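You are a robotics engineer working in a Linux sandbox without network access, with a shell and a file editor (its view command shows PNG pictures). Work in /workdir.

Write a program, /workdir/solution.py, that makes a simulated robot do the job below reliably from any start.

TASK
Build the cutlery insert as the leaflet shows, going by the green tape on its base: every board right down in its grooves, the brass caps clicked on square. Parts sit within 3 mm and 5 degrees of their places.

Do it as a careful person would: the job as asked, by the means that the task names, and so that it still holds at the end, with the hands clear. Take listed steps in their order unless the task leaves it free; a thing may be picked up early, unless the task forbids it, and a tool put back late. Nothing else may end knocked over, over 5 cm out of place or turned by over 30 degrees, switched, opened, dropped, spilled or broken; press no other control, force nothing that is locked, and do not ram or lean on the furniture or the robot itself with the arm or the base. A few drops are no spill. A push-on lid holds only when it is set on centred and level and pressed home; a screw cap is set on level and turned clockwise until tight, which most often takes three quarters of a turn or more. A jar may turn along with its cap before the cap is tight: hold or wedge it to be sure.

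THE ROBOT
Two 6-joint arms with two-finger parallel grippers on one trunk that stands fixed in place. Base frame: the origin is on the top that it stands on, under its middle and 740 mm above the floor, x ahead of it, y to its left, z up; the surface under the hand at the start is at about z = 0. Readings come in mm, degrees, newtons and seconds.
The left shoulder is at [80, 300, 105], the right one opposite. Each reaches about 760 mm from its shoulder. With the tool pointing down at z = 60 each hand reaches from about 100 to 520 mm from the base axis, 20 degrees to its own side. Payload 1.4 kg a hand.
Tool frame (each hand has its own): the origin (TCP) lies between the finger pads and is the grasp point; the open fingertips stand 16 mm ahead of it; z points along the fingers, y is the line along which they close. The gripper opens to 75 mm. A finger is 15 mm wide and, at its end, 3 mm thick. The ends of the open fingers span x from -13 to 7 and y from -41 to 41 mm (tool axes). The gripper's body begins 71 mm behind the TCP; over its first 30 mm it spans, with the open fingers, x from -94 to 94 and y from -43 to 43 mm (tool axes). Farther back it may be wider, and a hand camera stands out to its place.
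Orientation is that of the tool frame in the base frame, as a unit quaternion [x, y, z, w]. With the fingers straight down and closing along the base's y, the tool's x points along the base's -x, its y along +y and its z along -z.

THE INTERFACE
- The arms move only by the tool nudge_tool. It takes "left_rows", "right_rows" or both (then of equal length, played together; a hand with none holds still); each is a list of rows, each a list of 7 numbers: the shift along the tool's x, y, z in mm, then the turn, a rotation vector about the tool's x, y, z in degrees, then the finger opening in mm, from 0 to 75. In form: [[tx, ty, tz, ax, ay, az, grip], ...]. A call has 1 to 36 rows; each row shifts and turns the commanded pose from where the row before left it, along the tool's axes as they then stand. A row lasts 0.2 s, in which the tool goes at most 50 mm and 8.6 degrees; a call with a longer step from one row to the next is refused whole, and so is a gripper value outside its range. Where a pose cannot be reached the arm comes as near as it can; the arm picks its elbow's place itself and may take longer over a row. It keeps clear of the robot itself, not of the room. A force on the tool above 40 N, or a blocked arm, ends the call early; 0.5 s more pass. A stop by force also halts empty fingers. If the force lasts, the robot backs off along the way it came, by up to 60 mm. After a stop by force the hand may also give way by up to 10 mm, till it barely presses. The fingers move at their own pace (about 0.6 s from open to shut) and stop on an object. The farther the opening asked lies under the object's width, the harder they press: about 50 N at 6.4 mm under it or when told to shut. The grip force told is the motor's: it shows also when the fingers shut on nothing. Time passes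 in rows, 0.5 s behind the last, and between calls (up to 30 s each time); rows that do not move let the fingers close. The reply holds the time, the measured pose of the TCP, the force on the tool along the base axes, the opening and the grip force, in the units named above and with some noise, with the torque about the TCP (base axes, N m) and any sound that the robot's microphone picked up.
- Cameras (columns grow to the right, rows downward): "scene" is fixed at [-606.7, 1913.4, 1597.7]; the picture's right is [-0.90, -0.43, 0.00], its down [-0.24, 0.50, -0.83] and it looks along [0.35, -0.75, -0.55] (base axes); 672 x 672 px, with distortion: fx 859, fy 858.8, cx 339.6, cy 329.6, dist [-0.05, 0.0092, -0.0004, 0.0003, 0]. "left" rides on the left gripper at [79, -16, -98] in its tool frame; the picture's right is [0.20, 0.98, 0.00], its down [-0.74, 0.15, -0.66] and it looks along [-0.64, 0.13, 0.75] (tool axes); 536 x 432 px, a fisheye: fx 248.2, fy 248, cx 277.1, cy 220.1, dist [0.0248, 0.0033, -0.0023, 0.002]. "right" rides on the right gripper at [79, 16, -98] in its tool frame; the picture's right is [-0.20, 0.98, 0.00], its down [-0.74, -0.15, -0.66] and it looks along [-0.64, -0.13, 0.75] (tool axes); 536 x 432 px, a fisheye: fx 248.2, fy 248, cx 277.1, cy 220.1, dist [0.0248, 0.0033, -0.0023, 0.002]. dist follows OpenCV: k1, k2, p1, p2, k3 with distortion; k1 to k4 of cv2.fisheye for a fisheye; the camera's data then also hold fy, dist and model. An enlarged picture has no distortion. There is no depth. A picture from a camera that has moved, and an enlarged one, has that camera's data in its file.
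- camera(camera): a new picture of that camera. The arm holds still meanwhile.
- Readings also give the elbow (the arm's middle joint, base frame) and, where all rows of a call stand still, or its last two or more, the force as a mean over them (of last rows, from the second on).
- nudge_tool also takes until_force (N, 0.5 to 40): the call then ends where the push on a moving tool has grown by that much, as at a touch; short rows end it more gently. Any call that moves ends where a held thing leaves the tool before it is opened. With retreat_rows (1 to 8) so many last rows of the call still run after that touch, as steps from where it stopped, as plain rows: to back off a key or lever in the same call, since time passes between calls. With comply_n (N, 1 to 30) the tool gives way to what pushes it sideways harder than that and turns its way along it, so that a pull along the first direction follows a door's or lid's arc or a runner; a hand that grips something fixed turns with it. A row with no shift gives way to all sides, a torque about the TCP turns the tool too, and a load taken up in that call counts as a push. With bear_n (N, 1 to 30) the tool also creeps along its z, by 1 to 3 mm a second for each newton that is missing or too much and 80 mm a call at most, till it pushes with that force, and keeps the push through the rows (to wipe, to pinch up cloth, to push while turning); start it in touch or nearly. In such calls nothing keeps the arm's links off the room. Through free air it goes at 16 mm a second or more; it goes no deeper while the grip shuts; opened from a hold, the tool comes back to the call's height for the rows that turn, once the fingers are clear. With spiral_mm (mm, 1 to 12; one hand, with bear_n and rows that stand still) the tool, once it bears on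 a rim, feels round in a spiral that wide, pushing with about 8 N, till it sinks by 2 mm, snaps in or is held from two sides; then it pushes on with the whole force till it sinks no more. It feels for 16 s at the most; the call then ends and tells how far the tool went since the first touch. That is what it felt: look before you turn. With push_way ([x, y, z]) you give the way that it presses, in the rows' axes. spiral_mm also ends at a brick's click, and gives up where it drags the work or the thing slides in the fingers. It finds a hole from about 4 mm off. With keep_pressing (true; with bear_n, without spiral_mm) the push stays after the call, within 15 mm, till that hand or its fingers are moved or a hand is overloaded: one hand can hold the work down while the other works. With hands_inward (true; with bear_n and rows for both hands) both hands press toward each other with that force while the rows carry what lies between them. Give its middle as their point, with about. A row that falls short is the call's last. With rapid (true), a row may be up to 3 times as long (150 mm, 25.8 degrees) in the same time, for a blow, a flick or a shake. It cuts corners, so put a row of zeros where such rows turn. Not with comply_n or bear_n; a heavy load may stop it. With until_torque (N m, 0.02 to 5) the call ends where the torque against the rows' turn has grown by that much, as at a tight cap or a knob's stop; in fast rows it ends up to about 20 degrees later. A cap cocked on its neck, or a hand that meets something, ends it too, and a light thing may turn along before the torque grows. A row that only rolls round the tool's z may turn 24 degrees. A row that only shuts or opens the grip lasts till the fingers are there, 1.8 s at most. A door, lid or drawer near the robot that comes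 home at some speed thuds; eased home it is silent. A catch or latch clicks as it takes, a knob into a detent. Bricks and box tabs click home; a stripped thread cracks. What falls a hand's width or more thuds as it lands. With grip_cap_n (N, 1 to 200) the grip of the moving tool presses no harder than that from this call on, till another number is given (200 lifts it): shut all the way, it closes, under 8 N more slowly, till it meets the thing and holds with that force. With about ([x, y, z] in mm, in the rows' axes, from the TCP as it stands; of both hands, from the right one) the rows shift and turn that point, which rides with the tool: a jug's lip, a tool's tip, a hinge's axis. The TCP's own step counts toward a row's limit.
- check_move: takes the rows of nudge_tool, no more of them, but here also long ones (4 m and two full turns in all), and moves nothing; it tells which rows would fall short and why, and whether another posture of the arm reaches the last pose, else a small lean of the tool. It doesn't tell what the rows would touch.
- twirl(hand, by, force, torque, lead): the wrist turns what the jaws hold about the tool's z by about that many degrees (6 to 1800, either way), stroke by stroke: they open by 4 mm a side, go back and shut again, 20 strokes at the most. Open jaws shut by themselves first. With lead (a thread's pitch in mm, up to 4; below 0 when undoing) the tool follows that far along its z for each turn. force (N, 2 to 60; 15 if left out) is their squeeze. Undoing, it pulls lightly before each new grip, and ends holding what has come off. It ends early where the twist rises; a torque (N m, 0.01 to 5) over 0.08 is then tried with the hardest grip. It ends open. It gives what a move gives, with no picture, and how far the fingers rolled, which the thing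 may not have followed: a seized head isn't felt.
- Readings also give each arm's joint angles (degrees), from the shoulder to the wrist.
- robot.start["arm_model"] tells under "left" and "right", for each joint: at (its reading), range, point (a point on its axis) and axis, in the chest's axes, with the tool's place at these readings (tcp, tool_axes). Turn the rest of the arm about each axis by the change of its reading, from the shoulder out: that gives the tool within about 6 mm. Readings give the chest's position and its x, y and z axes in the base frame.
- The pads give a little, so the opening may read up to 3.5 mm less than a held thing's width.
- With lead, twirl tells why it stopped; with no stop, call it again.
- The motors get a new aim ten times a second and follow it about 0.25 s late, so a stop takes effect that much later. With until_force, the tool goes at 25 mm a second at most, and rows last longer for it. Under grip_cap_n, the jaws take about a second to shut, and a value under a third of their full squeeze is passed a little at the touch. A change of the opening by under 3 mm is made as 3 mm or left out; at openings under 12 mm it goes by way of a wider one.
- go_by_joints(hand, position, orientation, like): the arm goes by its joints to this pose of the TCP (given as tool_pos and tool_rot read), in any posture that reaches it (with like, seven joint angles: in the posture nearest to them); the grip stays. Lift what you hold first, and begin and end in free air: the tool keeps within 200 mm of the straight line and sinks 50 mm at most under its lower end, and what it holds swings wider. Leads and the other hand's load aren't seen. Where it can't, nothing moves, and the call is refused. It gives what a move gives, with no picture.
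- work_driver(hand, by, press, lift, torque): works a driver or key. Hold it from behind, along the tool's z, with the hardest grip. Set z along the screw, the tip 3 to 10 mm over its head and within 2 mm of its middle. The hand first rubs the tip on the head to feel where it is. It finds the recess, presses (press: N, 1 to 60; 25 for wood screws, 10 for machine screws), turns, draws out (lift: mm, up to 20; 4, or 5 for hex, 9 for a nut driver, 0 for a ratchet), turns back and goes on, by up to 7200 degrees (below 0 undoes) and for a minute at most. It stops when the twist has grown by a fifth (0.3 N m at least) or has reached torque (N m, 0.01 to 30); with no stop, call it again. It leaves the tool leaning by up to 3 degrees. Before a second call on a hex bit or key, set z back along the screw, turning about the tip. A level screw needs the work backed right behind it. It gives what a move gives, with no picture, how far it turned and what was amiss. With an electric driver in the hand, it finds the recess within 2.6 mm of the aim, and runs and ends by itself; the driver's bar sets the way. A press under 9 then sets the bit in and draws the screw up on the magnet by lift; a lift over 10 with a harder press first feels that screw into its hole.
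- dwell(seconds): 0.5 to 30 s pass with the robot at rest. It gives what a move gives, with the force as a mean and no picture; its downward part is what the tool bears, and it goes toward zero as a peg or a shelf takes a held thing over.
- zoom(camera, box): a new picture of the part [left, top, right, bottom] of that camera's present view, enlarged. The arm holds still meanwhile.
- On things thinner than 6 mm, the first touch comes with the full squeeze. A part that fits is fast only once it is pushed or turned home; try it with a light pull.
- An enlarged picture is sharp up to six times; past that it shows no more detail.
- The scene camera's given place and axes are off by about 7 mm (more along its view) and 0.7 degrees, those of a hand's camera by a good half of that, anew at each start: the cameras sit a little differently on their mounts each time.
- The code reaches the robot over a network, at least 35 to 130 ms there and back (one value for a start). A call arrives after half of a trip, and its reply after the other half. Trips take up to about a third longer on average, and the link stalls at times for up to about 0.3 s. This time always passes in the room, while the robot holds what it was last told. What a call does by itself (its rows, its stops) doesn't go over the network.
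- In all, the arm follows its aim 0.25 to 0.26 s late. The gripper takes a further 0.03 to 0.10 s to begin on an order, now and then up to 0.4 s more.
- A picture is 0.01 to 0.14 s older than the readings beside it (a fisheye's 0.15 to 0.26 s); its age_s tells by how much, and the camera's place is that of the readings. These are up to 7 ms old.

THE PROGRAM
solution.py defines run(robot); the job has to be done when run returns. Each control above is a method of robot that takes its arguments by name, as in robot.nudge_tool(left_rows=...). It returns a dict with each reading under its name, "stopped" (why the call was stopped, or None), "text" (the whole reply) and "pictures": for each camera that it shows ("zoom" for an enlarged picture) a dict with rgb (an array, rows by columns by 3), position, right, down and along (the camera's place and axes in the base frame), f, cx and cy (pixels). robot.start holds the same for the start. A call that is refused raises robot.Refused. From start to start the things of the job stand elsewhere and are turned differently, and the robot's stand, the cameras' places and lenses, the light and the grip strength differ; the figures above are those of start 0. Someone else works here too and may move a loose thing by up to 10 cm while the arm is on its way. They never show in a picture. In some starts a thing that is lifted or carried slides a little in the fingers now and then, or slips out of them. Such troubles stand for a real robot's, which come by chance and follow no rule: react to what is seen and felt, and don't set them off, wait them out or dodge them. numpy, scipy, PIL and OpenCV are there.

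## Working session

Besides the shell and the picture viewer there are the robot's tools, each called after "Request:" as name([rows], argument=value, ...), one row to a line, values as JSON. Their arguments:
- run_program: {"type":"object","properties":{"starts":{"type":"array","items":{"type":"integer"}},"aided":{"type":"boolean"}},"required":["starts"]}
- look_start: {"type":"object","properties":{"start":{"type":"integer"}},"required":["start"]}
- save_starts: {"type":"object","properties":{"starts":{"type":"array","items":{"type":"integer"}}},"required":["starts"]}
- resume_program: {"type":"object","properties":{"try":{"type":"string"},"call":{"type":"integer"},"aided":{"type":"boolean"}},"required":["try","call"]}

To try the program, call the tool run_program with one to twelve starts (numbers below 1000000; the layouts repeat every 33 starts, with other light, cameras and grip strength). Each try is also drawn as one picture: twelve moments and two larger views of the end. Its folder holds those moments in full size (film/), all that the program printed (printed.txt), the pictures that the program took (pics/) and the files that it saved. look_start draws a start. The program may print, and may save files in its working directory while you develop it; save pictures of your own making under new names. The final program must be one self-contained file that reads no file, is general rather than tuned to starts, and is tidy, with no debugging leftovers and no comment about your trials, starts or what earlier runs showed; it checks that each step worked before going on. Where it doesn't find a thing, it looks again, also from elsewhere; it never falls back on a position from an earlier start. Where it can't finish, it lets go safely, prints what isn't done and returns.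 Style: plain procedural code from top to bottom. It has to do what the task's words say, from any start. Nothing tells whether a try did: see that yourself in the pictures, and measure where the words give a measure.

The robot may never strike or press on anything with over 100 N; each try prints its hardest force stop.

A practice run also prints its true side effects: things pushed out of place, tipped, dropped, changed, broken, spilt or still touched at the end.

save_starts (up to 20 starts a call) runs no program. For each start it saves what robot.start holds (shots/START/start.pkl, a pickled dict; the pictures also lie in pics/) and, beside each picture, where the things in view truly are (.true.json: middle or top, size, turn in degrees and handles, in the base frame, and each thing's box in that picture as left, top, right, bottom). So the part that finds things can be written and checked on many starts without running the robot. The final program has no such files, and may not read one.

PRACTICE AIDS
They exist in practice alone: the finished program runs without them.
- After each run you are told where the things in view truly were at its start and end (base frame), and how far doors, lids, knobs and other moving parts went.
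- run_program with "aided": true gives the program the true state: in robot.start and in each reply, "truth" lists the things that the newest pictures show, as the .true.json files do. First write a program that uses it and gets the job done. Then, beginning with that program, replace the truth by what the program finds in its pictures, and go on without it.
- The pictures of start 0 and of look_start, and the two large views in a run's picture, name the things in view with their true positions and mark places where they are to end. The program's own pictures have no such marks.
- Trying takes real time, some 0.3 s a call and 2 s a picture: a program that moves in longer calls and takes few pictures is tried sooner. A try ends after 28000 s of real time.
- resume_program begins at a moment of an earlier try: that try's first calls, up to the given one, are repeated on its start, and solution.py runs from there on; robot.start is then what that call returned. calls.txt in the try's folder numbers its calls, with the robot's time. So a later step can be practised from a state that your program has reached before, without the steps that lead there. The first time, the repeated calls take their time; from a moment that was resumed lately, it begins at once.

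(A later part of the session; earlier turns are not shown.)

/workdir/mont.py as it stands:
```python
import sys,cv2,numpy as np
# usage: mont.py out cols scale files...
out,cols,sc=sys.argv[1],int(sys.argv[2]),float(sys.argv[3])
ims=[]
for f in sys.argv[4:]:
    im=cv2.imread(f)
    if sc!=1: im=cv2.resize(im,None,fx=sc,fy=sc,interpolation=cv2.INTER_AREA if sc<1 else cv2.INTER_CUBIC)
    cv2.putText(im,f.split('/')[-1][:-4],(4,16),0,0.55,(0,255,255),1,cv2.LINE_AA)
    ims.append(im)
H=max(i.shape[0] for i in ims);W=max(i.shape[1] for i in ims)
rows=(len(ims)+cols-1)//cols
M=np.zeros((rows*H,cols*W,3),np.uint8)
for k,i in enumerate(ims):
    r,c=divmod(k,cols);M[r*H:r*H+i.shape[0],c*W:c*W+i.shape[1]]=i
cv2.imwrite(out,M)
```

View /tmp/a.png

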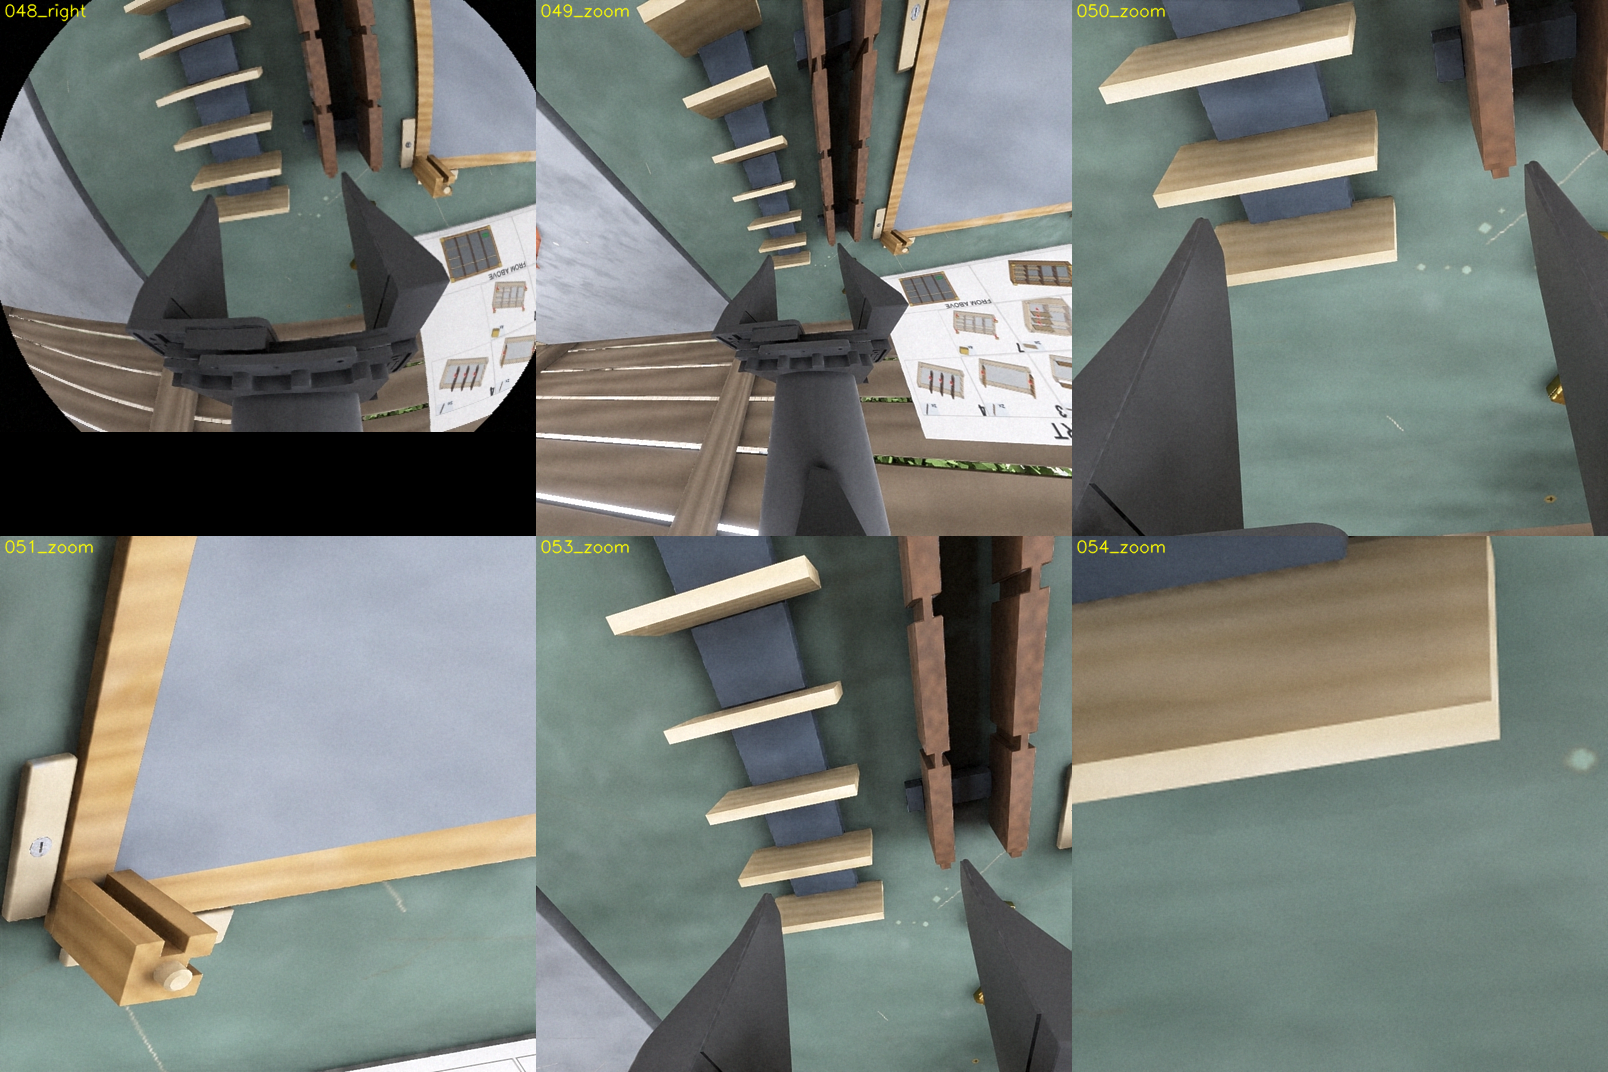

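```bash
cd /workdir; cat > /tmp/m.py <<'E'
import pickle,numpy as np
np.set_printoptions(precision=2,suppress=True,linewidth=200)
for i in (0,1,2,3,9,15):
    s=pickle.load(open(f'shots/{i}/start.pkl','rb'))
    for h in ('left','right'):
        m=s['arm_model'][h];P=np.array(m['point']);A=np.array(m['axis']);q=np.array(m['at']);T=np.array(m['tool_axes']).T;tcp=np.array(m['tcp'])
        # wrist centre
        M=np.c_[A[5],-A[6]];t=np.linalg.lstsq(M,P[6]-P[5],rcond=None)[0];W=P[5]+t[0]*A[5]
        e=np.array([np.cos(np.radians(q[0])*A[0,2]),np.sin(np.radians(q[0])*A[0,2]),0])
        ang=lambda v:np.degrees(np.arctan2(v@e,v[2]))
        l1=P[3]-P[1];l2=P[4]-P[3];l3=W-P[4]
        p=s['pictures'][h];from scipy.spatial.transform import Rotation as Rot
        R=Rot.from_quat(s[h+'_tool_rot']).as_matrix()
        print(i,h,P[0],A[0,2],(P[1]-P[0])@e,np.round([np.linalg.norm(l1),np.linalg.norm(l2),np.linalg.norm(l3)],1),np.round([ang(l1)-q[1],ang(l2)-ang(l1)-q[3],(ang(l3)-ang(l2)-q[4]+180)%360-180],2),T.T@(W-tcp),'cam',R.T@(p['position']-s[h+'_tool_pos']),R.T@p['along'],p['f'],p['cx'],p['cy'],p['dist'],p['rgb'].shape)
E
python3 /tmp/m.py
```

```text
0 left [ 60.  300.  -40.9] -1.0 20.000237706260208 [264.  252.3  74.1] [ -0.01 -13.77  13.78] [ -44.      0.04 -166.23] cam [ 78.11 -15.54 -98.36] [-0.64  0.13  0.75] 248.2 277.1 220.1 [ 0.02  0.   -0.    0.  ] (432, 536, 3)
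0 right [  60.  -300.   -40.9] 1.0 19.982182973178467 [264.1 252.3  74. ] [ -0.01 -13.75  13.79] [ -44.04   -0.   -166.29] cam [ 78.44  15.78 -97.59] [-0.64 -0.14  0.75] 248.2 277.1 220.1 [ 0.02  0.   -0.    0.  ] (432, 536, 3)
1 left [ 60.  300.  -40.9] -1.0 20.00090886616749 [264.  252.3  74. ] [ -0.01 -13.75  13.78] [ -43.99    0.06 -166.28] cam [ 79.31 -15.94 -98.24] [-0.64  0.13  0.75] 248.2 277.1 220.1 [ 0.02  0.   -0.    0.  ] (432, 536, 3)
1 right [  60.  -300.   -40.9] 1.0 20.00024422801568 [264.  252.3  74. ] [ -0.   -13.76  13.78] [ -44.05    0.08 -166.25] cam [ 78.38  16.84 -97.2 ] [-0.64 -0.13  0.75] 248.2 277.1 220.1 [ 0.02  0.   -0.    0.  ] (432, 536, 3)
2 left [ 60.  300.  -40.9] -1.0 19.997231376574895 [264.  252.3  74. ] [ -0.01 -13.76  13.81] [ -44.01   -0.   -166.36] cam [ 77.92 -16.04 -97.98] [-0.64  0.13  0.76] 248.2 277.1 220.1 [ 0.02  0.   -0.    0.  ] (432, 536, 3)
2 right [  60.  -300.   -40.9] 1.0 20.000898024997515 [264.  252.3  74. ] [ -0.   -13.75  13.79] [ -43.96   -0.01 -166.32] cam [ 78.56  15.89 -97.55] [-0.64 -0.13  0.75] 248.2 277.1 220.1 [ 0.02  0.   -0.    0.  ] (432, 536, 3)
3 left [ 60.  300.  -40.9] -1.0 20.017235855118532 [264.1 252.2  74.1] [  0.   -13.76  13.76] [ -43.96    0.01 -166.25] cam [ 79.18 -15.51 -97.78] [-0.64  0.13  0.75] 248.2 277.1 220.1 [ 0.02  0.   -0.    0.  ] (432, 536, 3)
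3 right [  60.  -300.   -40.9] 1.0 20.00092872071955 [264.  252.3  73.9] [ -0.01 -13.74  13.76] [ -44.     -0.03 -166.32] cam [ 78.62  16.74 -97.35] [-0.64 -0.13  0.76] 248.2 277.1 220.1 [ 0.02  0.   -0.    0.  ] (432, 536, 3)
9 left [ 60.  300.  -40.9] -1.0 20.00087451487134 [264.  252.3  74. ] [ -0.01 -13.76  13.74] [ -44.04    0.06 -166.25] cam [ 78.01 -16.54 -97.96] [-0.64  0.13  0.75] 248.2 277.1 220.1 [ 0.02  0.   -0.    0.  ] (432, 536, 3)
9 right [  60.  -300.   -40.9] 1.0 19.994479016467963 [264.  252.3  74.1] [ -0.02 -13.77  13.74] [ -44.03    0.   -166.32] cam [ 78.72  15.69 -97.76] [-0.64 -0.13  0.75] 248.2 277.1 220.1 [ 0.02  0.   -0.    0.  ] (432, 536, 3)
15 left [ 60.  300.  -40.9] -1.0 20.000861845915853 [264.1 252.3  73.9] [ -0.01 -13.74  13.76] [ -44.02   -0.   -166.32] cam [ 78.62 -16.84 -98.21] [-0.64  0.13  0.75] 248.2 277.1 220.1 [ 0.02  0.   -0.    0.  ] (432, 536, 3)
15 right [  60.  -300.   -40.9] 1.0 20.024141940611727 [264.1 252.2  74. ] [ -0.   -13.74  13.71] [ -44.03   -0.01 -166.32] cam [ 79.55  16.31 -97.44] [-0.64 -0.13  0.75] 248.2 277.1 220.1 [ 0.02  0.   -0.    0.  ] (432, 536, 3)
```

```bash
cd /workdir
cat > lib.py <<'E'
import numpy as np, cv2, pickle
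from scipy.spatial.transform import Rotation as Rot
np.set_printoptions(precision=2,suppress=True,linewidth=200)
SIDE={'left':1,'right':-1}
LO=np.array([-148,-88,2,-88,2,-118.]);HI=np.array([173,118,175,88,178,118.])
def rv(v): return Rot.from_rotvec(np.radians(v)).as_matrix()
def vr(R): return np.degrees(Rot.from_matrix(R).as_rotvec())
def pose(R,p):
    T=np.eye(4);T[:3,:3]=R;T[:3,3]=p;return T
inv=np.linalg.inv
DOWN=np.diag([-1.,1,-1])
def down(p,yaw=0,pitch=0,roll=0):
    """pitch>0 leans the fingers away from the camera side"""
    return pose(rv([0,0,yaw])@DOWN@rv([0,-pitch,0])@rv([roll,0,0]),p)
def fk(hand,q):
    s=SIDE[hand];q=np.asarray(q,float)
    Z=rv([0,0,-s*q[0]]);a=np.radians([q[1],q[1]+q[2]-13.76,q[1]+q[2]+q[3]])
    W=np.array([60,300*s,105])+Z@np.array([20+np.sin(a)@[264,252.3,74],0,np.cos(a)@[264,252.3,74]])
    R=Z@rv([0,q[1]+q[2]+q[3],0])@rv([s*(90-q[4]),0,0])@rv([0,0,-s*q[5]])
    return pose(R,W-R@[-44,0,-166.3])
def ik(hand,T):
    s=SIDE[hand];R=T[:3,:3];W=T[:3,3]+R@[-44,0,-166.3]-[60,300*s,105]
    az=np.degrees(np.arctan2(W[1],W[0]));M=rv([0,0,-az])@R
    a3,r,y=Rot.from_matrix(M).as_euler('YXZ',degrees=True);a3%=360
    u=np.hypot(W[0],W[1])-20-74*np.sin(np.radians(a3));w=W[2]-74*np.cos(np.radians(a3))
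    c=(u*u+w*w-264**2-252.3**2)/(2*264*252.3)
    if abs(c)>1: return None
    e=np.arccos(c);a1=np.degrees(np.arctan2(u,w)-np.arctan2(252.3*np.sin(e),264+252.3*c));q3=np.degrees(e)+13.76
    return np.array([-s*az,a1,q3,a3-a1-q3,90-s*r,-s*y])
def margin(hand,T):
    q=ik(hand,T)
    return -99 if q is None else min((q-LO).min(),(HI-q).min(),q[2]-24)
def campose(p): return pose(np.c_[p['right'],p['down'],p['along']],p['position'])
class Ses:
    def __init__(s,robot):
        s.r=robot;s.last=robot.start;s.grip={h:75 for h in SIDE};s.cam={};s.log=[]
        for h in SIDE:
            if h in robot.start['pictures']: s.cam[h]=inv(s.tool(h))@campose(robot.start['pictures'][h])
    def tool(s,h): return pose(Rot.from_quat(s.last[h+'_tool_rot']).as_matrix(),s.last[h+'_tool_pos'])
    def q(s,h): return np.delete(s.last[h+'_joint angles'],2)
    def rows(s,h,rows,**k):
        s.last=s.r.nudge_tool(**{h+'_rows':[[float(x) for x in r] for r in rows]},**k);s.grip[h]=rows[-1][6]
        if s.last['stopped']: print('stopped',s.last['stopped'])
        return s.last
    def path(s,h,Ts,grip=None,still=0,**k):
        g=s.grip[h] if grip is None else grip;A=s.tool(h);rows=[]
        for B in Ts:
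            D=inv(A)@B;rows.append([*D[:3,3],*vr(D[:3,:3]),g]);A=B
        rows+=[[0]*6+[g]]*still
        for i in range(0,len(rows),36): s.rows(h,rows[i:i+36],**k)
    def line(s,h,B,step=30,**k):
        A=s.tool(h);w=vr(A[:3,:3].T@B[:3,:3]);d=B[:3,3]-A[:3,3]
        n=int(max(np.linalg.norm(d)/step,np.linalg.norm(w)/7))+1
        s.path(h,[pose(A[:3,:3]@rv(w*i/n),A[:3,3]+d*i/n) for i in range(1,n+1)],**k)
    def joint(s,h,B,**k):
        a=ik(h,s.tool(h));b=ik(h,B);assert margin(h,B)>0,(b,)
        n=2
        while 1:
            Ts=[fk(h,a+(b-a)*i/n) for i in range(n+1)]
            if all(np.linalg.norm((inv(x)@y)[:3,3])<40 and np.linalg.norm(vr((inv(x)@y)[:3,:3]))<8 for x,y in zip(Ts,Ts[1:])):break
            n+=1
        s.path(h,Ts[1:],**k)
    def zoom(s,h,box):
        r=s.r.zoom(camera=h,box=[int(round(b)) for b in box]);p=dict(r['pictures']['zoom'])
        p.update(hand=h,tool=s.tool(h) if h in SIDE else None,q=s.q(h) if h in SIDE else None,opening=s.last.get(h+'_opening'),truth=r.get('truth'));s.log.append(p);return p
    def pix(s,h,P):
        c=(inv(s.tool(h)@s.cam[h])@np.r_[P,1])[:3];r=np.hypot(c[0],c[1]);t=np.arctan2(r,c[2])
        return np.array([277.1,220.1])+248.2*t*(1+.0248*t*t)*c[:2]/r
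    def look(s,h,P,half):
        u=s.pix(h,P);return s.zoom(h,[u[0]-half,u[1]-half,u[0]+half,u[1]+half])
    def save(s): pickle.dump(s.log,open('log.pkl','wb'))
E
cat > /tmp/m.py <<'E'
import sys;sys.path.insert(0,'/workdir')
from lib import *
for i in (0,2,3,15):
    s=pickle.load(open(f'shots/{i}/start.pkl','rb'))
    for h in SIDE:
        T=pose(Rot.from_quat(s[h+'_tool_rot']).as_matrix(),s[h+'_tool_pos']);q=np.delete(s['arm_model'][h]['at'],2)
        print(h,q,ik(h,T)-q,(inv(T)@fk(h,q))[:3,3],vr((inv(T)@fk(h,q))[:3,:3]), np.array(s['arm_model'][h]['axis'])[5])
s=pickle.load(open(f'runs/../shots/2/start.pkl','rb'))
import json
p=json.load(open('runs/003_start2/pics/006_zoom.json'))
def bp(u,v,z):
    d=np.array(p['right'])*(u-p['cx'])/p['f']+np.array(p['down'])*(v-p['cy'])/p['f']+p['along'];return p['position']+d*(z-p['position'][2])/d[2]
for u,v,z in [(127,152,10),(545,184,10),(551,431,10),(73,395,10),(112,96,68),(566,130,68),(580,407,68),(33,359,68),(114,73,3),(563,78,3),(623,52,12),(635,130,12)]: print(bp(u,v,z))
E
python3 /tmp/m.py
```

```text
left [ 0.35 25.71 75.02 80.63 89.72  0.49] [ 0.02 -0.03  0.07 -0.03 -0.07 -0.01] [-0.17  0.35 -0.12] [-0.07 -0.01 -0.03] [ 1.   -0.01 -0.02]
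right [-60.11  21.86  80.31  77.06  90.31 -59.97] [ 0.   -0.03  0.05 -0.   -0.01 -0.03] [-0.06 -0.16 -0.05] [ 0.02 -0.    0.03] [-0.5   0.87 -0.01]
left [-33.45   6.79  99.57  74.05  90.26 -33.37] [ 0.03 -0.07  0.05 -0.   -0.01  0.06] [-0.08  0.28  0.12] [0.01 0.03 0.04] [ 0.83  0.55 -0.01]
right [ 0.39 26.55 73.41 81.59 89.69  0.37] [-0.    0.02  0.    0.03 -0.04  0.01] [-0.15 -0.11 -0.07] [ 0.04 -0.05 -0.02] [-1.   -0.01  0.03]
left [-46.37   4.36 102.81  73.01  90.75 -46.38] [ 0.08 -0.03  0.01 -0.01  0.06  0.09] [0.17 0.16 0.15] [ 0.07 -0.02  0.01] [ 0.69  0.72 -0.  ]
right [ 0.42 26.51 73.11 82.58 89.6   0.35] [-0.05 -0.02 -0.02  0.01 -0.07 -0.11] [0.02 0.19 0.17] [0.07 0.03 0.05] [-1.   -0.01  0.04]
left [ 0.36 25.68 73.36 81.79 89.72  0.43] [-0.05 -0.02  0.04 -0.05 -0.07 -0.  ] [ 0.04 -0.07 -0.05] [-0.07  0.03  0.04] [ 1.   -0.01 -0.01]
right [-78.36  16.65  85.53  77.3   90.6  -78.2 ] [-0.01  0.08 -0.13  0.11 -0.03  0.06] [0.08 0.05 0.12] [ 0.06  0.02 -0.07] [-0.2   0.98 -0.01]
[448.07 224.18  10.  ]
[ 443.07 -142.45   10.  ]
[ 207.19 -138.84   10.  ]
[206.37 219.05  10.  ]
[456.44 227.51  68.  ]
[ 450.68 -147.26   68.  ]
[ 198.6  -145.32   68.  ]
[203.57 232.76  68.  ]
[550.4  257.58   3.  ]
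[ 580.19 -165.45    3.  ]
[ 609.77 -221.09   12.  ]
[ 510.82 -224.28   12.  ]
```

```bash
cd /workdir; cat > solution.py <<'E'
import sys; sys.path.insert(0,'/workdir')
from lib import *
def run(robot):
    S=Ses(robot);h='right'
    def at(h,T):
        S.joint(h,T,still=2);S.line(h,T,still=2);print(S.tool(h)[:3,3],S.q(h));S.zoom(h,[90,30,470,410])
    at(h,down([400,-250,130],0,15))
    S.look(h,[510,-224,6],50); S.look(h,[451,-147,60],50)
    at(h,down([390,-170,130],90,20))
    S.look(h,[451,-147,60],50)
    at(h,down([400,-300,130],0,15))
    at(h,down([420,-150,100],-30,0))
    S.look(h,[451,-147,60],50);S.look(h,[445,-212,25],50)
    at(h,down([370,-180,120],-70,20))
    S.look(h,[445,-212,25],50);S.look(h,[380,-212,25],50)
    at(h,down([430,-420,90],0,20))
    S.look(h,[474,-300,25],50);S.look(h,[445,-255,25],50)
    h='left'
    at(h,down([330,400,130],0,15))
    at(h,down([450,400,130],0,15))
    S.look(h,[441,398,50],50);S.look(h,[546,355,30],50)
    at(h,down([450,270,120],70,20))
    S.look(h,[546,312,25],50);S.look(h,[460,312,25],50)
    S.save()
E
```

```text
(no output)
```

Request:
run_program(starts=[2])

```text
start 2: the program ran to its end; ended at 36 s after 40 calls; force stops 0; side effects: none; picture: runs/005_start2/film.png
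truly, at the start (base frame, mm): long oak wall middle [365.0, 312.0, 29.0], turned 0.0 degrees; short oak wall middle [320.0, 398.0, 29.0], turned 0.0 degrees; long oak wall middle [365.0, 355.0, 29.0], turned 0.0 degrees; short oak wall middle [320.0, 441.0, 29.0], turned 0.0 degrees; walnut divider middle [320.0, 484.0, 27.0], turned 0.0 degrees; walnut divider middle [320.0, -212.0, 27.0], turned 0.0 degrees; walnut divider middle [320.0, -255.0, 27.0], turned 0.0 degrees; beech slat middle [210.0, -345.0, 27.0], turned -90.0 degrees; beech slat middle [254.0, -345.0, 27.0], turned -90.0 degrees; beech slat middle [298.0, -345.0, 27.0], turned -90.0 degrees; beech slat middle [342.0, -345.0, 27.0], turned -90.0 degrees; beech slat middle [386.0, -345.0, 27.0], turned -90.0 degrees; beech slat middle [430.0, -345.0, 27.0], turned -90.0 degrees; beech slat middle [474.0, -345.0, 27.0], turned -90.0 degrees; brass corner cap middle [618.0, 404.0, 6.0], turned -142.0 degrees; brass corner cap middle [431.0, 535.0, 6.0], turned -57.0 degrees
truly, at the end (base frame, mm): long oak wall middle [365.0, 312.0, 29.0], turned 0.0 degrees; short oak wall middle [320.0, 398.0, 29.0], turned 0.0 degrees; long oak wall middle [365.0, 355.0, 29.0], turned 0.0 degrees; short oak wall middle [320.0, 441.0, 29.0], turned 0.0 degrees; walnut divider middle [320.0, 484.0, 27.0], turned 0.0 degrees; walnut divider middle [320.0, -212.0, 27.0], turned 0.0 degrees; walnut divider middle [320.0, -255.0, 27.0], turned 0.0 degrees; beech slat middle [210.0, -345.0, 27.0], turned -90.0 degrees; beech slat middle [254.0, -345.0, 27.0], turned -90.0 degrees; beech slat middle [298.0, -345.0, 27.0], turned -90.0 degrees; beech slat middle [342.0, -345.0, 27.0], turned -90.0 degrees; beech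 slat middle [386.0, -345.0, 27.0], turned -90.0 degrees; beech slat middle [430.0, -345.0, 27.0], turned -90.0 degrees; beech slat middle [474.0, -345.0, 27.0], turned -90.0 degrees; brass corner cap middle [618.0, 404.0, 6.0], turned -142.0 degrees; brass corner cap middle [431.0, 535.0, 6.0], turned -57.0 degrees
[ 399.9 -250.6  129. ] [ 8.2 11.6 90.2 63.7 92.   8.1]
[ 389.6 -169.   130.4] [ 19.3  15.1  85.2  72.9  71.1 -69.9]
[ 399.5 -300.2  130.3] [ 0.  10.4 91.3 63.3 90.2  0.2]
[ 419.1 -150.9   99.8] [17.8 33.6 66.7 80.  90.1 47.9]
[ 369.7 -179.   119.1] [ 23.9  13.9  89.2  78.5 109.8  94.2]
[ 429.7 -420.    89.4] [-18.8  17.4  92.3  51.2  83.4 -17.9]
[330.8 400.9 130.7] [-20.5  -0.5 103.   63.2  84.7 -20. ]
[450.1 399.3 129.7] [-14.4  25.2  71.9  68.2  86.2 -13.8]
[448.8 270.9 117.7] [  6.6  24.8  74.9  76.1 109.6  76. ]
```

```bash
cd /workdir; ls runs/005_start2/pics/*zoom.png | xargs -n1 basename | tr '\n' ' '; F=($(ls runs/005_start2/pics/*zoom.png)); python3 mont.py /tmp/a.png 4 0.9 ${F[@]:0:12};  python3 mont.py /tmp/b.png 4 0.9 ${F[@]:12:12}
```

```text
003_zoom.png 004_zoom.png 005_zoom.png 009_zoom.png 010_zoom.png 014_zoom.png 017_zoom.png 018_zoom.png 019_zoom.png 023_zoom.png 024_zoom.png 025_zoom.png 029_zoom.png 030_zoom.png 031_zoom.png 034_zoom.png 038_zoom.png 039_zoom.png 040_zoom.png 044_zoom.png 045_zoom.png 046_zoom.png 
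```

View /tmp/a.png

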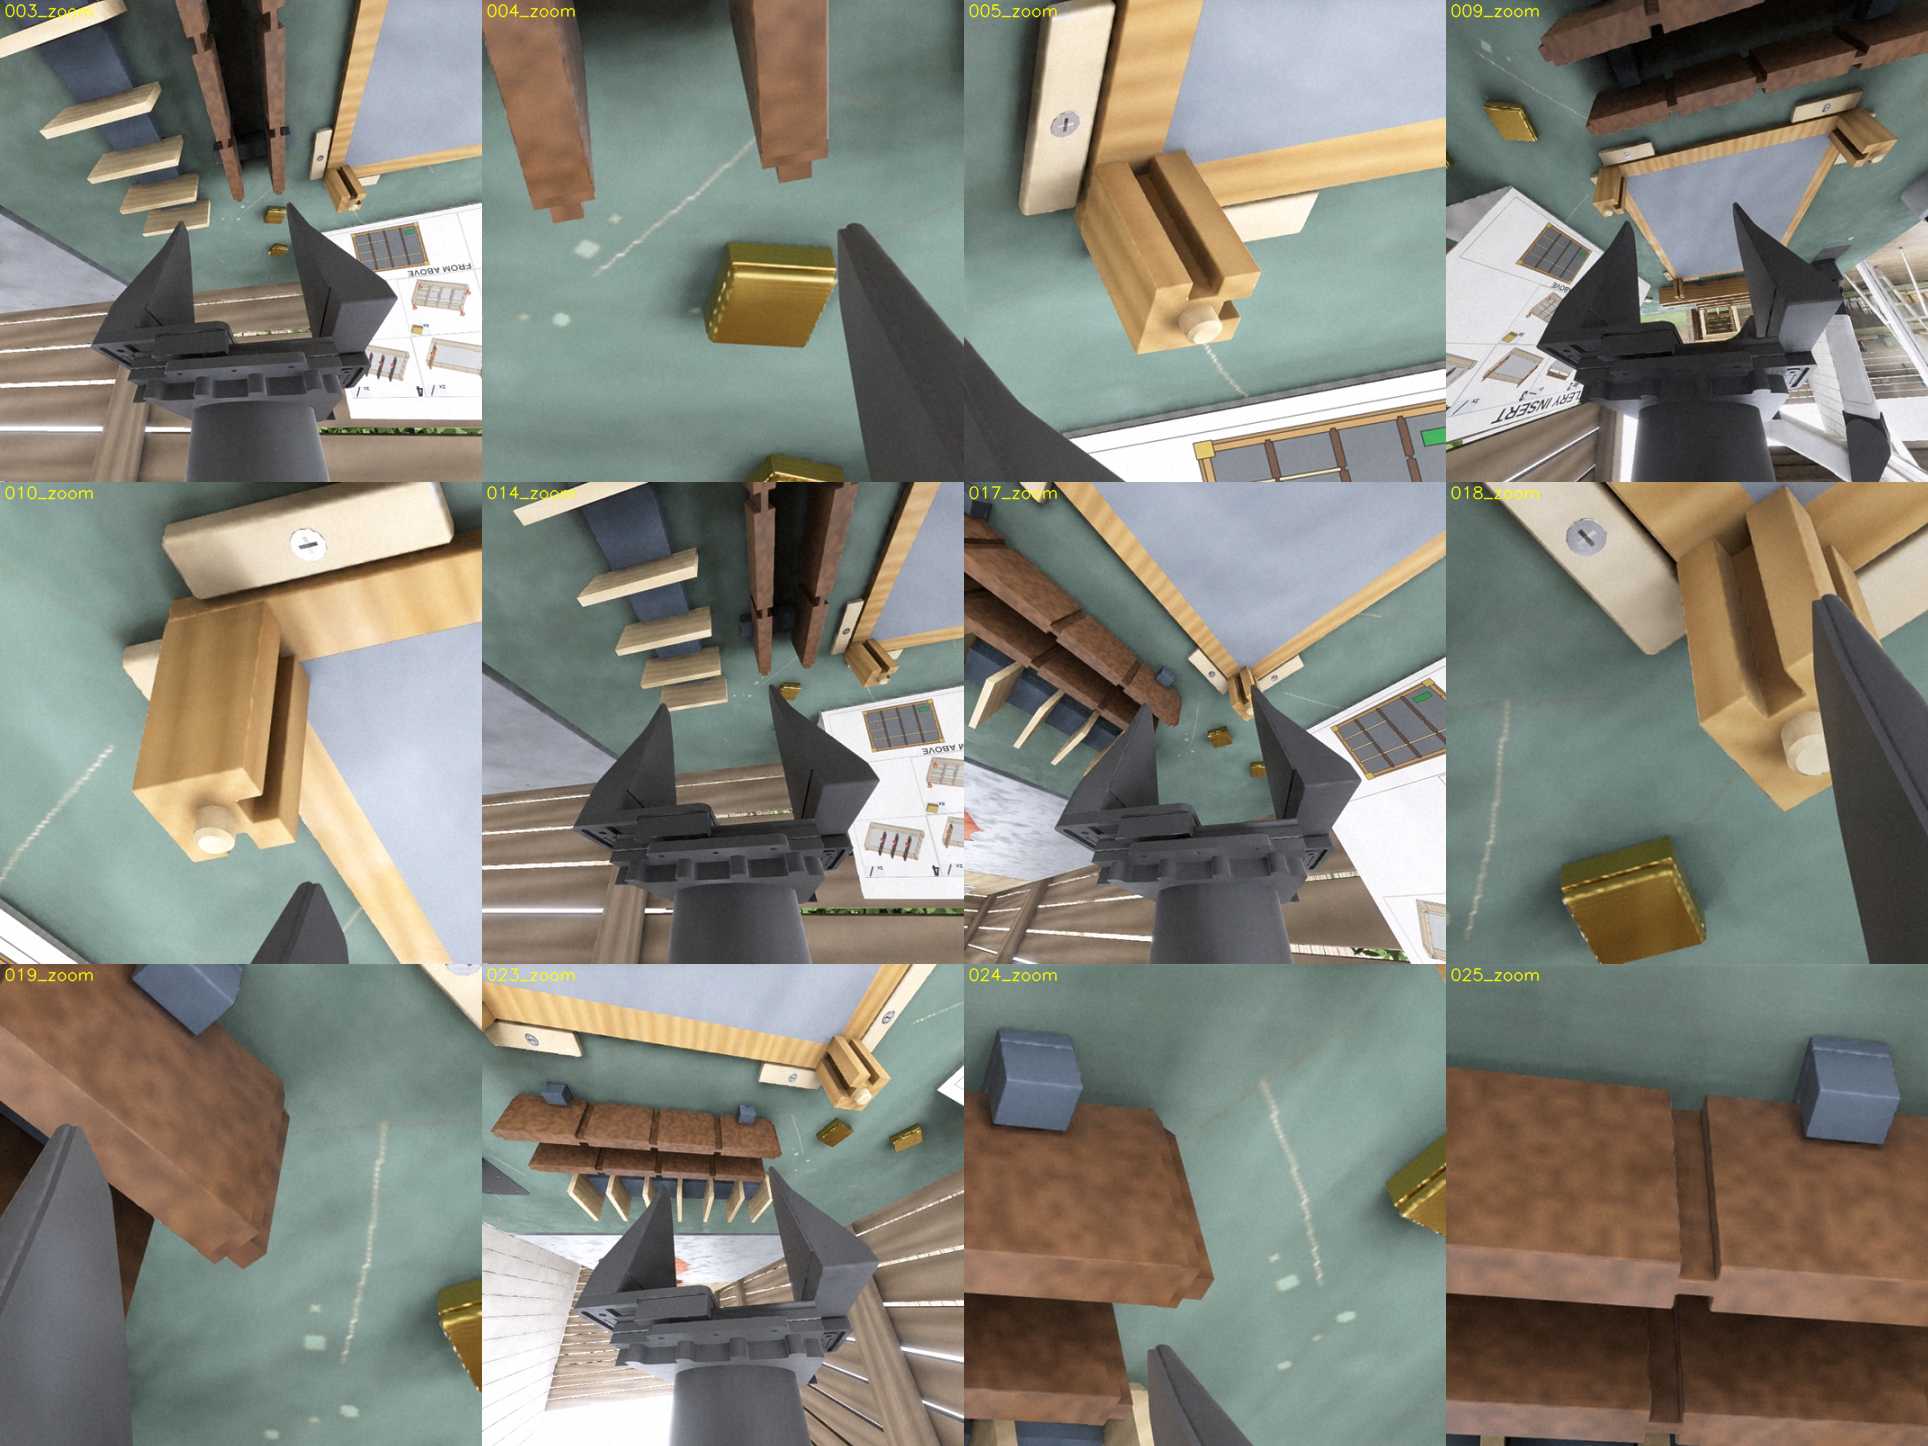

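View /tmp/b.png

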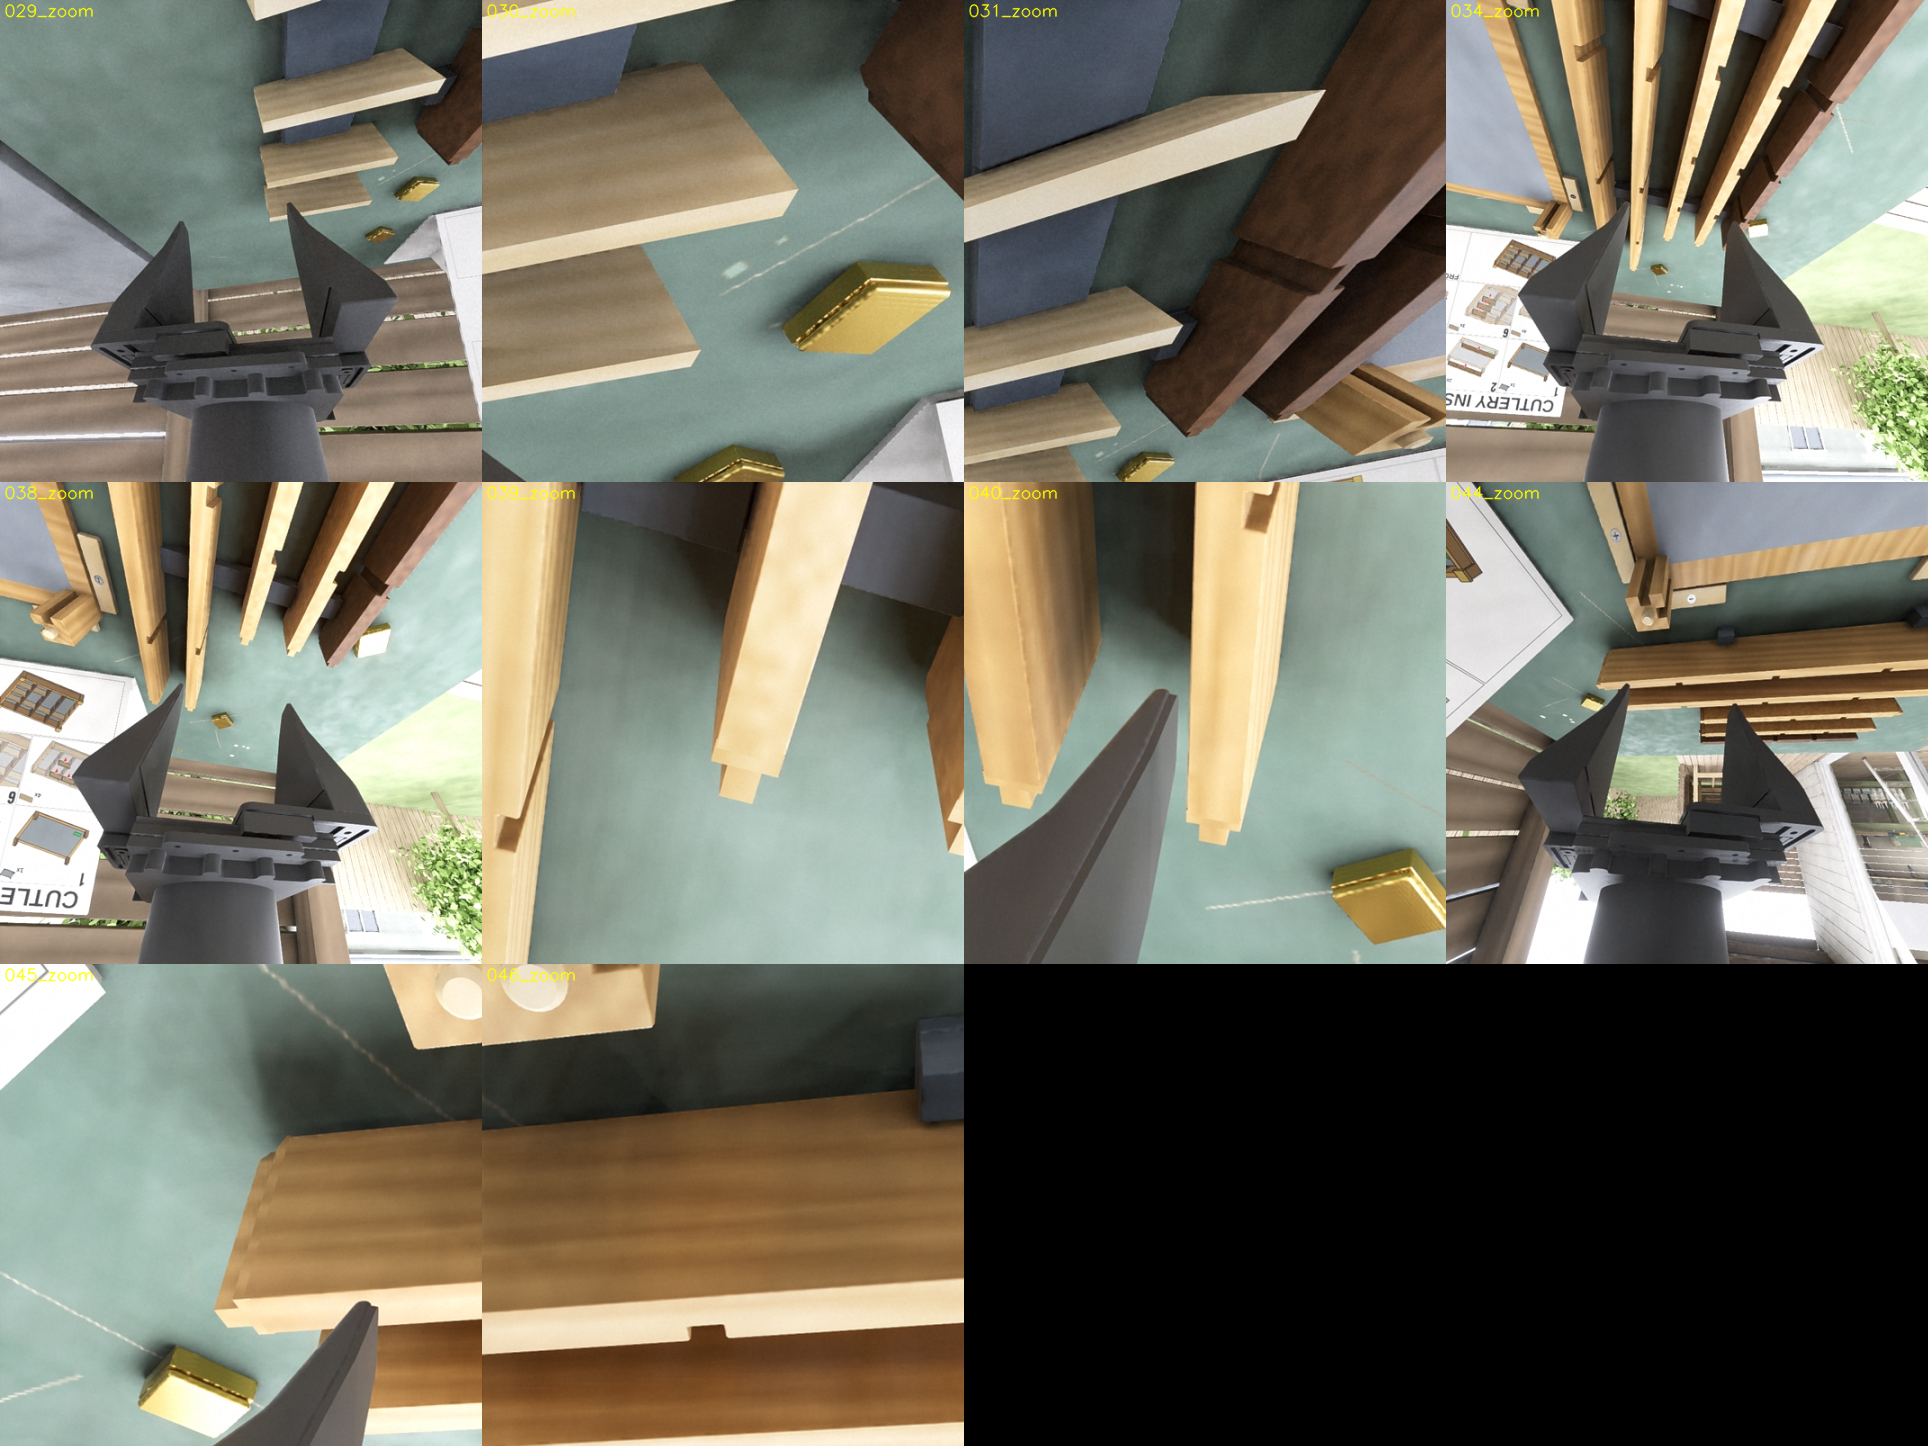

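```bash
cd /workdir; cat > /tmp/m.py <<'E'
import cv2,numpy as np
d='runs/005_start2/pics/'
out=[]
for f,(x,y,s) in (('024',(130,130,270)),('045',(190,160,270)),('030',(100,20,270)),('019',(130,90,270)),('010',(110,200,270)),('005',(110,150,270))):
    im=cv2.imread(d+f+'_zoom.png')[y:y+s,x:x+s].astype(float)
    im=np.clip((im/np.percentile(im,99.5))**0.9*255,0,255).astype(np.uint8)
    out.append(cv2.resize(im,(600,600),interpolation=cv2.INTER_CUBIC))
cv2.imwrite('/tmp/a.png',np.vstack([np.hstack(out[:3]),np.hstack(out[3:])]))
E
python3 /tmp/m.py
```

```text
(no output)
```

View /tmp/a.png

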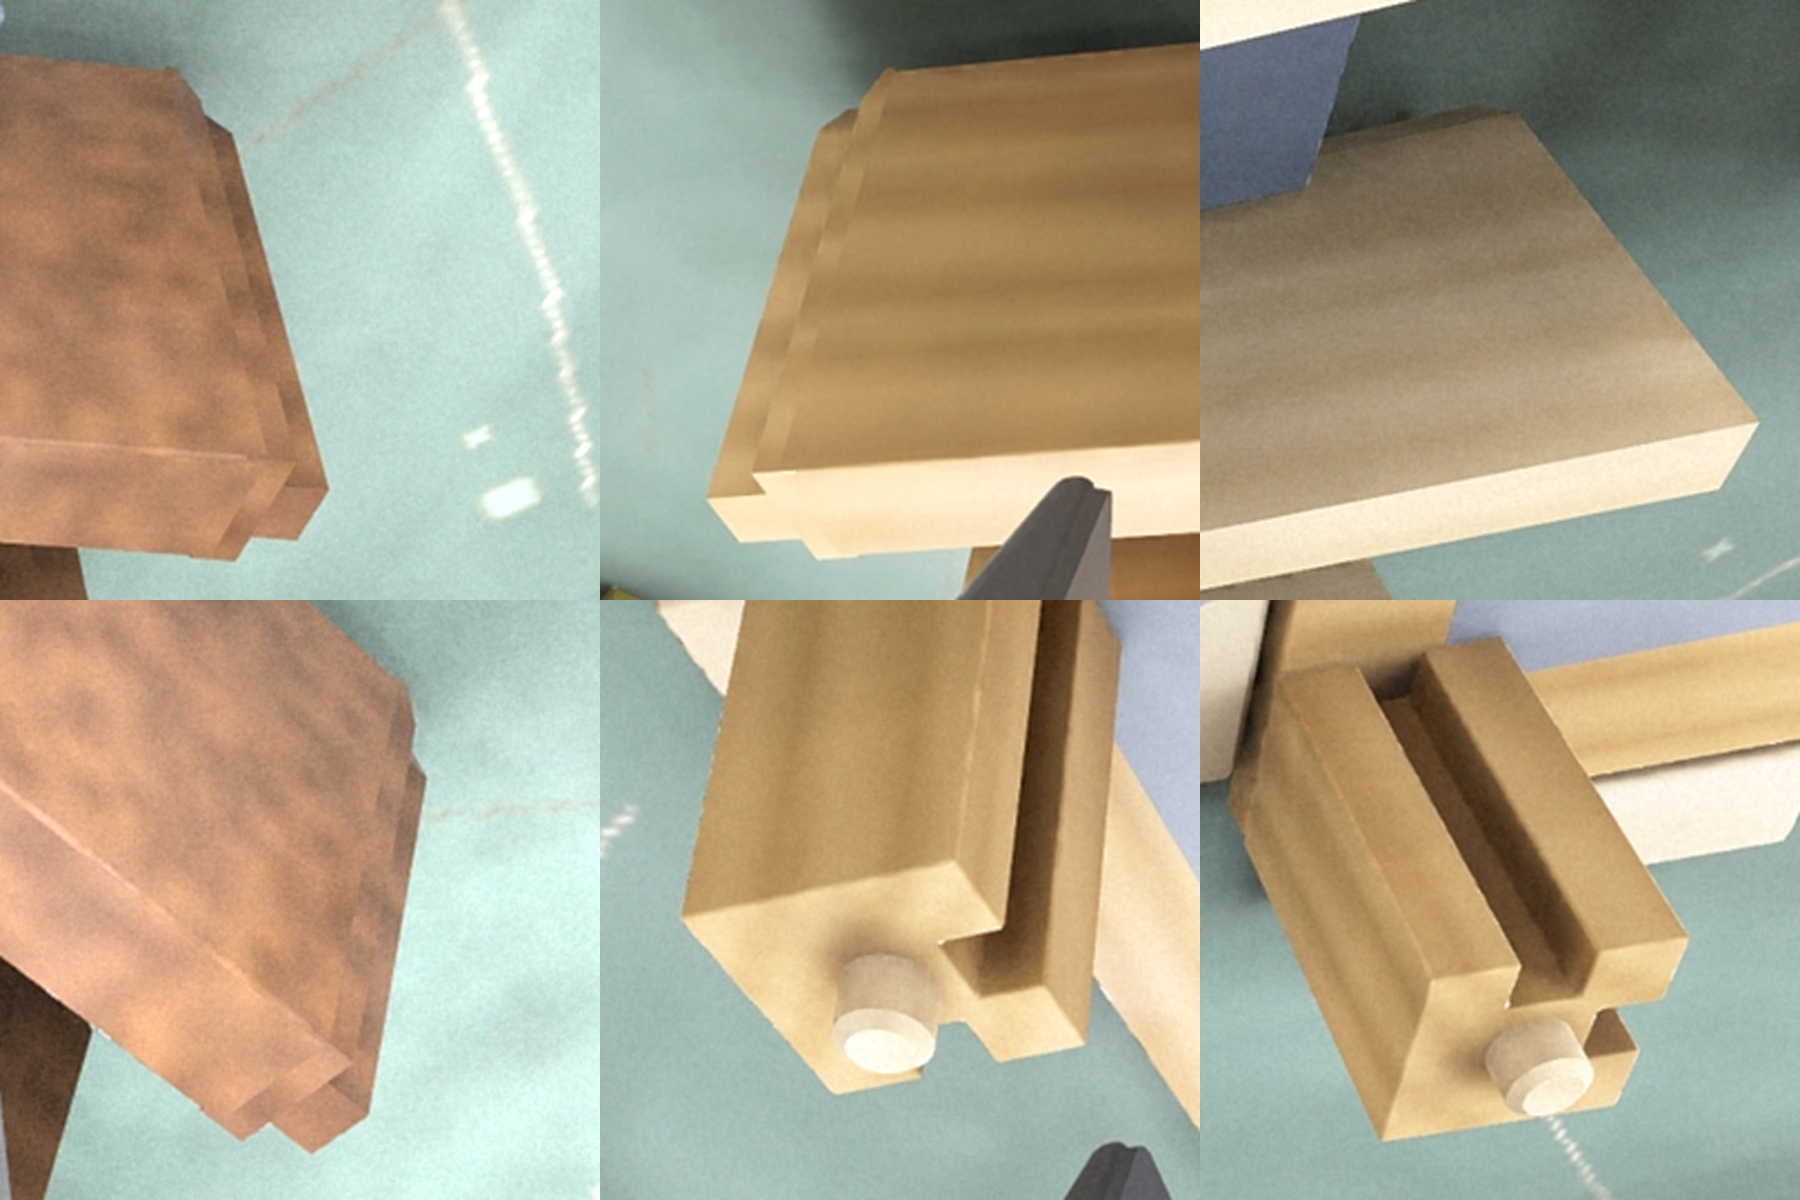

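```bash
cd /workdir
cat > solution.py <<'E'
import sys; sys.path.insert(0,'/workdir')
from lib import *
def run(robot):
    S=Ses(robot)
    def at(h,T,z=True):
        S.joint(h,T,still=2);S.line(h,T,still=2)
        if z:S.zoom(h,[90,10,470,330])
    for h in SIDE:
        at(h,down([350,SIDE[h]*130,150],-SIDE[h]*40,15),False)
        for g in (75,50,30,12,6,0):
            S.rows(h,[[0]*6+[g]]*5);S.zoom(h,[140,130,420,360]);print(S.last[h+'_opening'])
        S.rows(h,[[0]*6+[75]]*3)
    at('left',down([300,260,160],0,10),False)
    at('right',down([300,-60,170],90,50),False)
    S.look('right',S.tool('left')@[0,0,-60,1] [:] [:4] @np.eye(4)[:,:3] if 0 else (S.tool('left')@[0,0,-60,1])[:3],110)
    at('left',down([300,200,160],-90,10),False)
    S.look('right',(S.tool('left')@[0,0,-60,1])[:3],110)
    at('left',down([300,300,160],0,20),False)
    at('right',down([400,0,150],0,10),False)
    S.zoom('scene',[280,120,460,300])
    rng=np.random.default_rng(0)
    for h in ('right','left'):
        n=0
        while n<22:
            T=down([rng.uniform(220,450),rng.uniform(-140,230),rng.uniform(100,180)],rng.uniform(-180,180),rng.uniform(-5,30),rng.uniform(-8,8))
            c=T@[79,0,-98,1]
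            if margin(h,T)<3 or np.linalg.norm((c[:2]+(T[:2,3]-c[:2])*1.5-[325,43]))>150 or c[0]<160: continue
            q=ik(h,T)
            if abs(q[5]-S.q(h)[5])>150: continue
            at(h,T);n+=1
        at(h,down([330,SIDE[h]*380,160],0,20),False)
    S.save()
E
```

```text
(no output)
```

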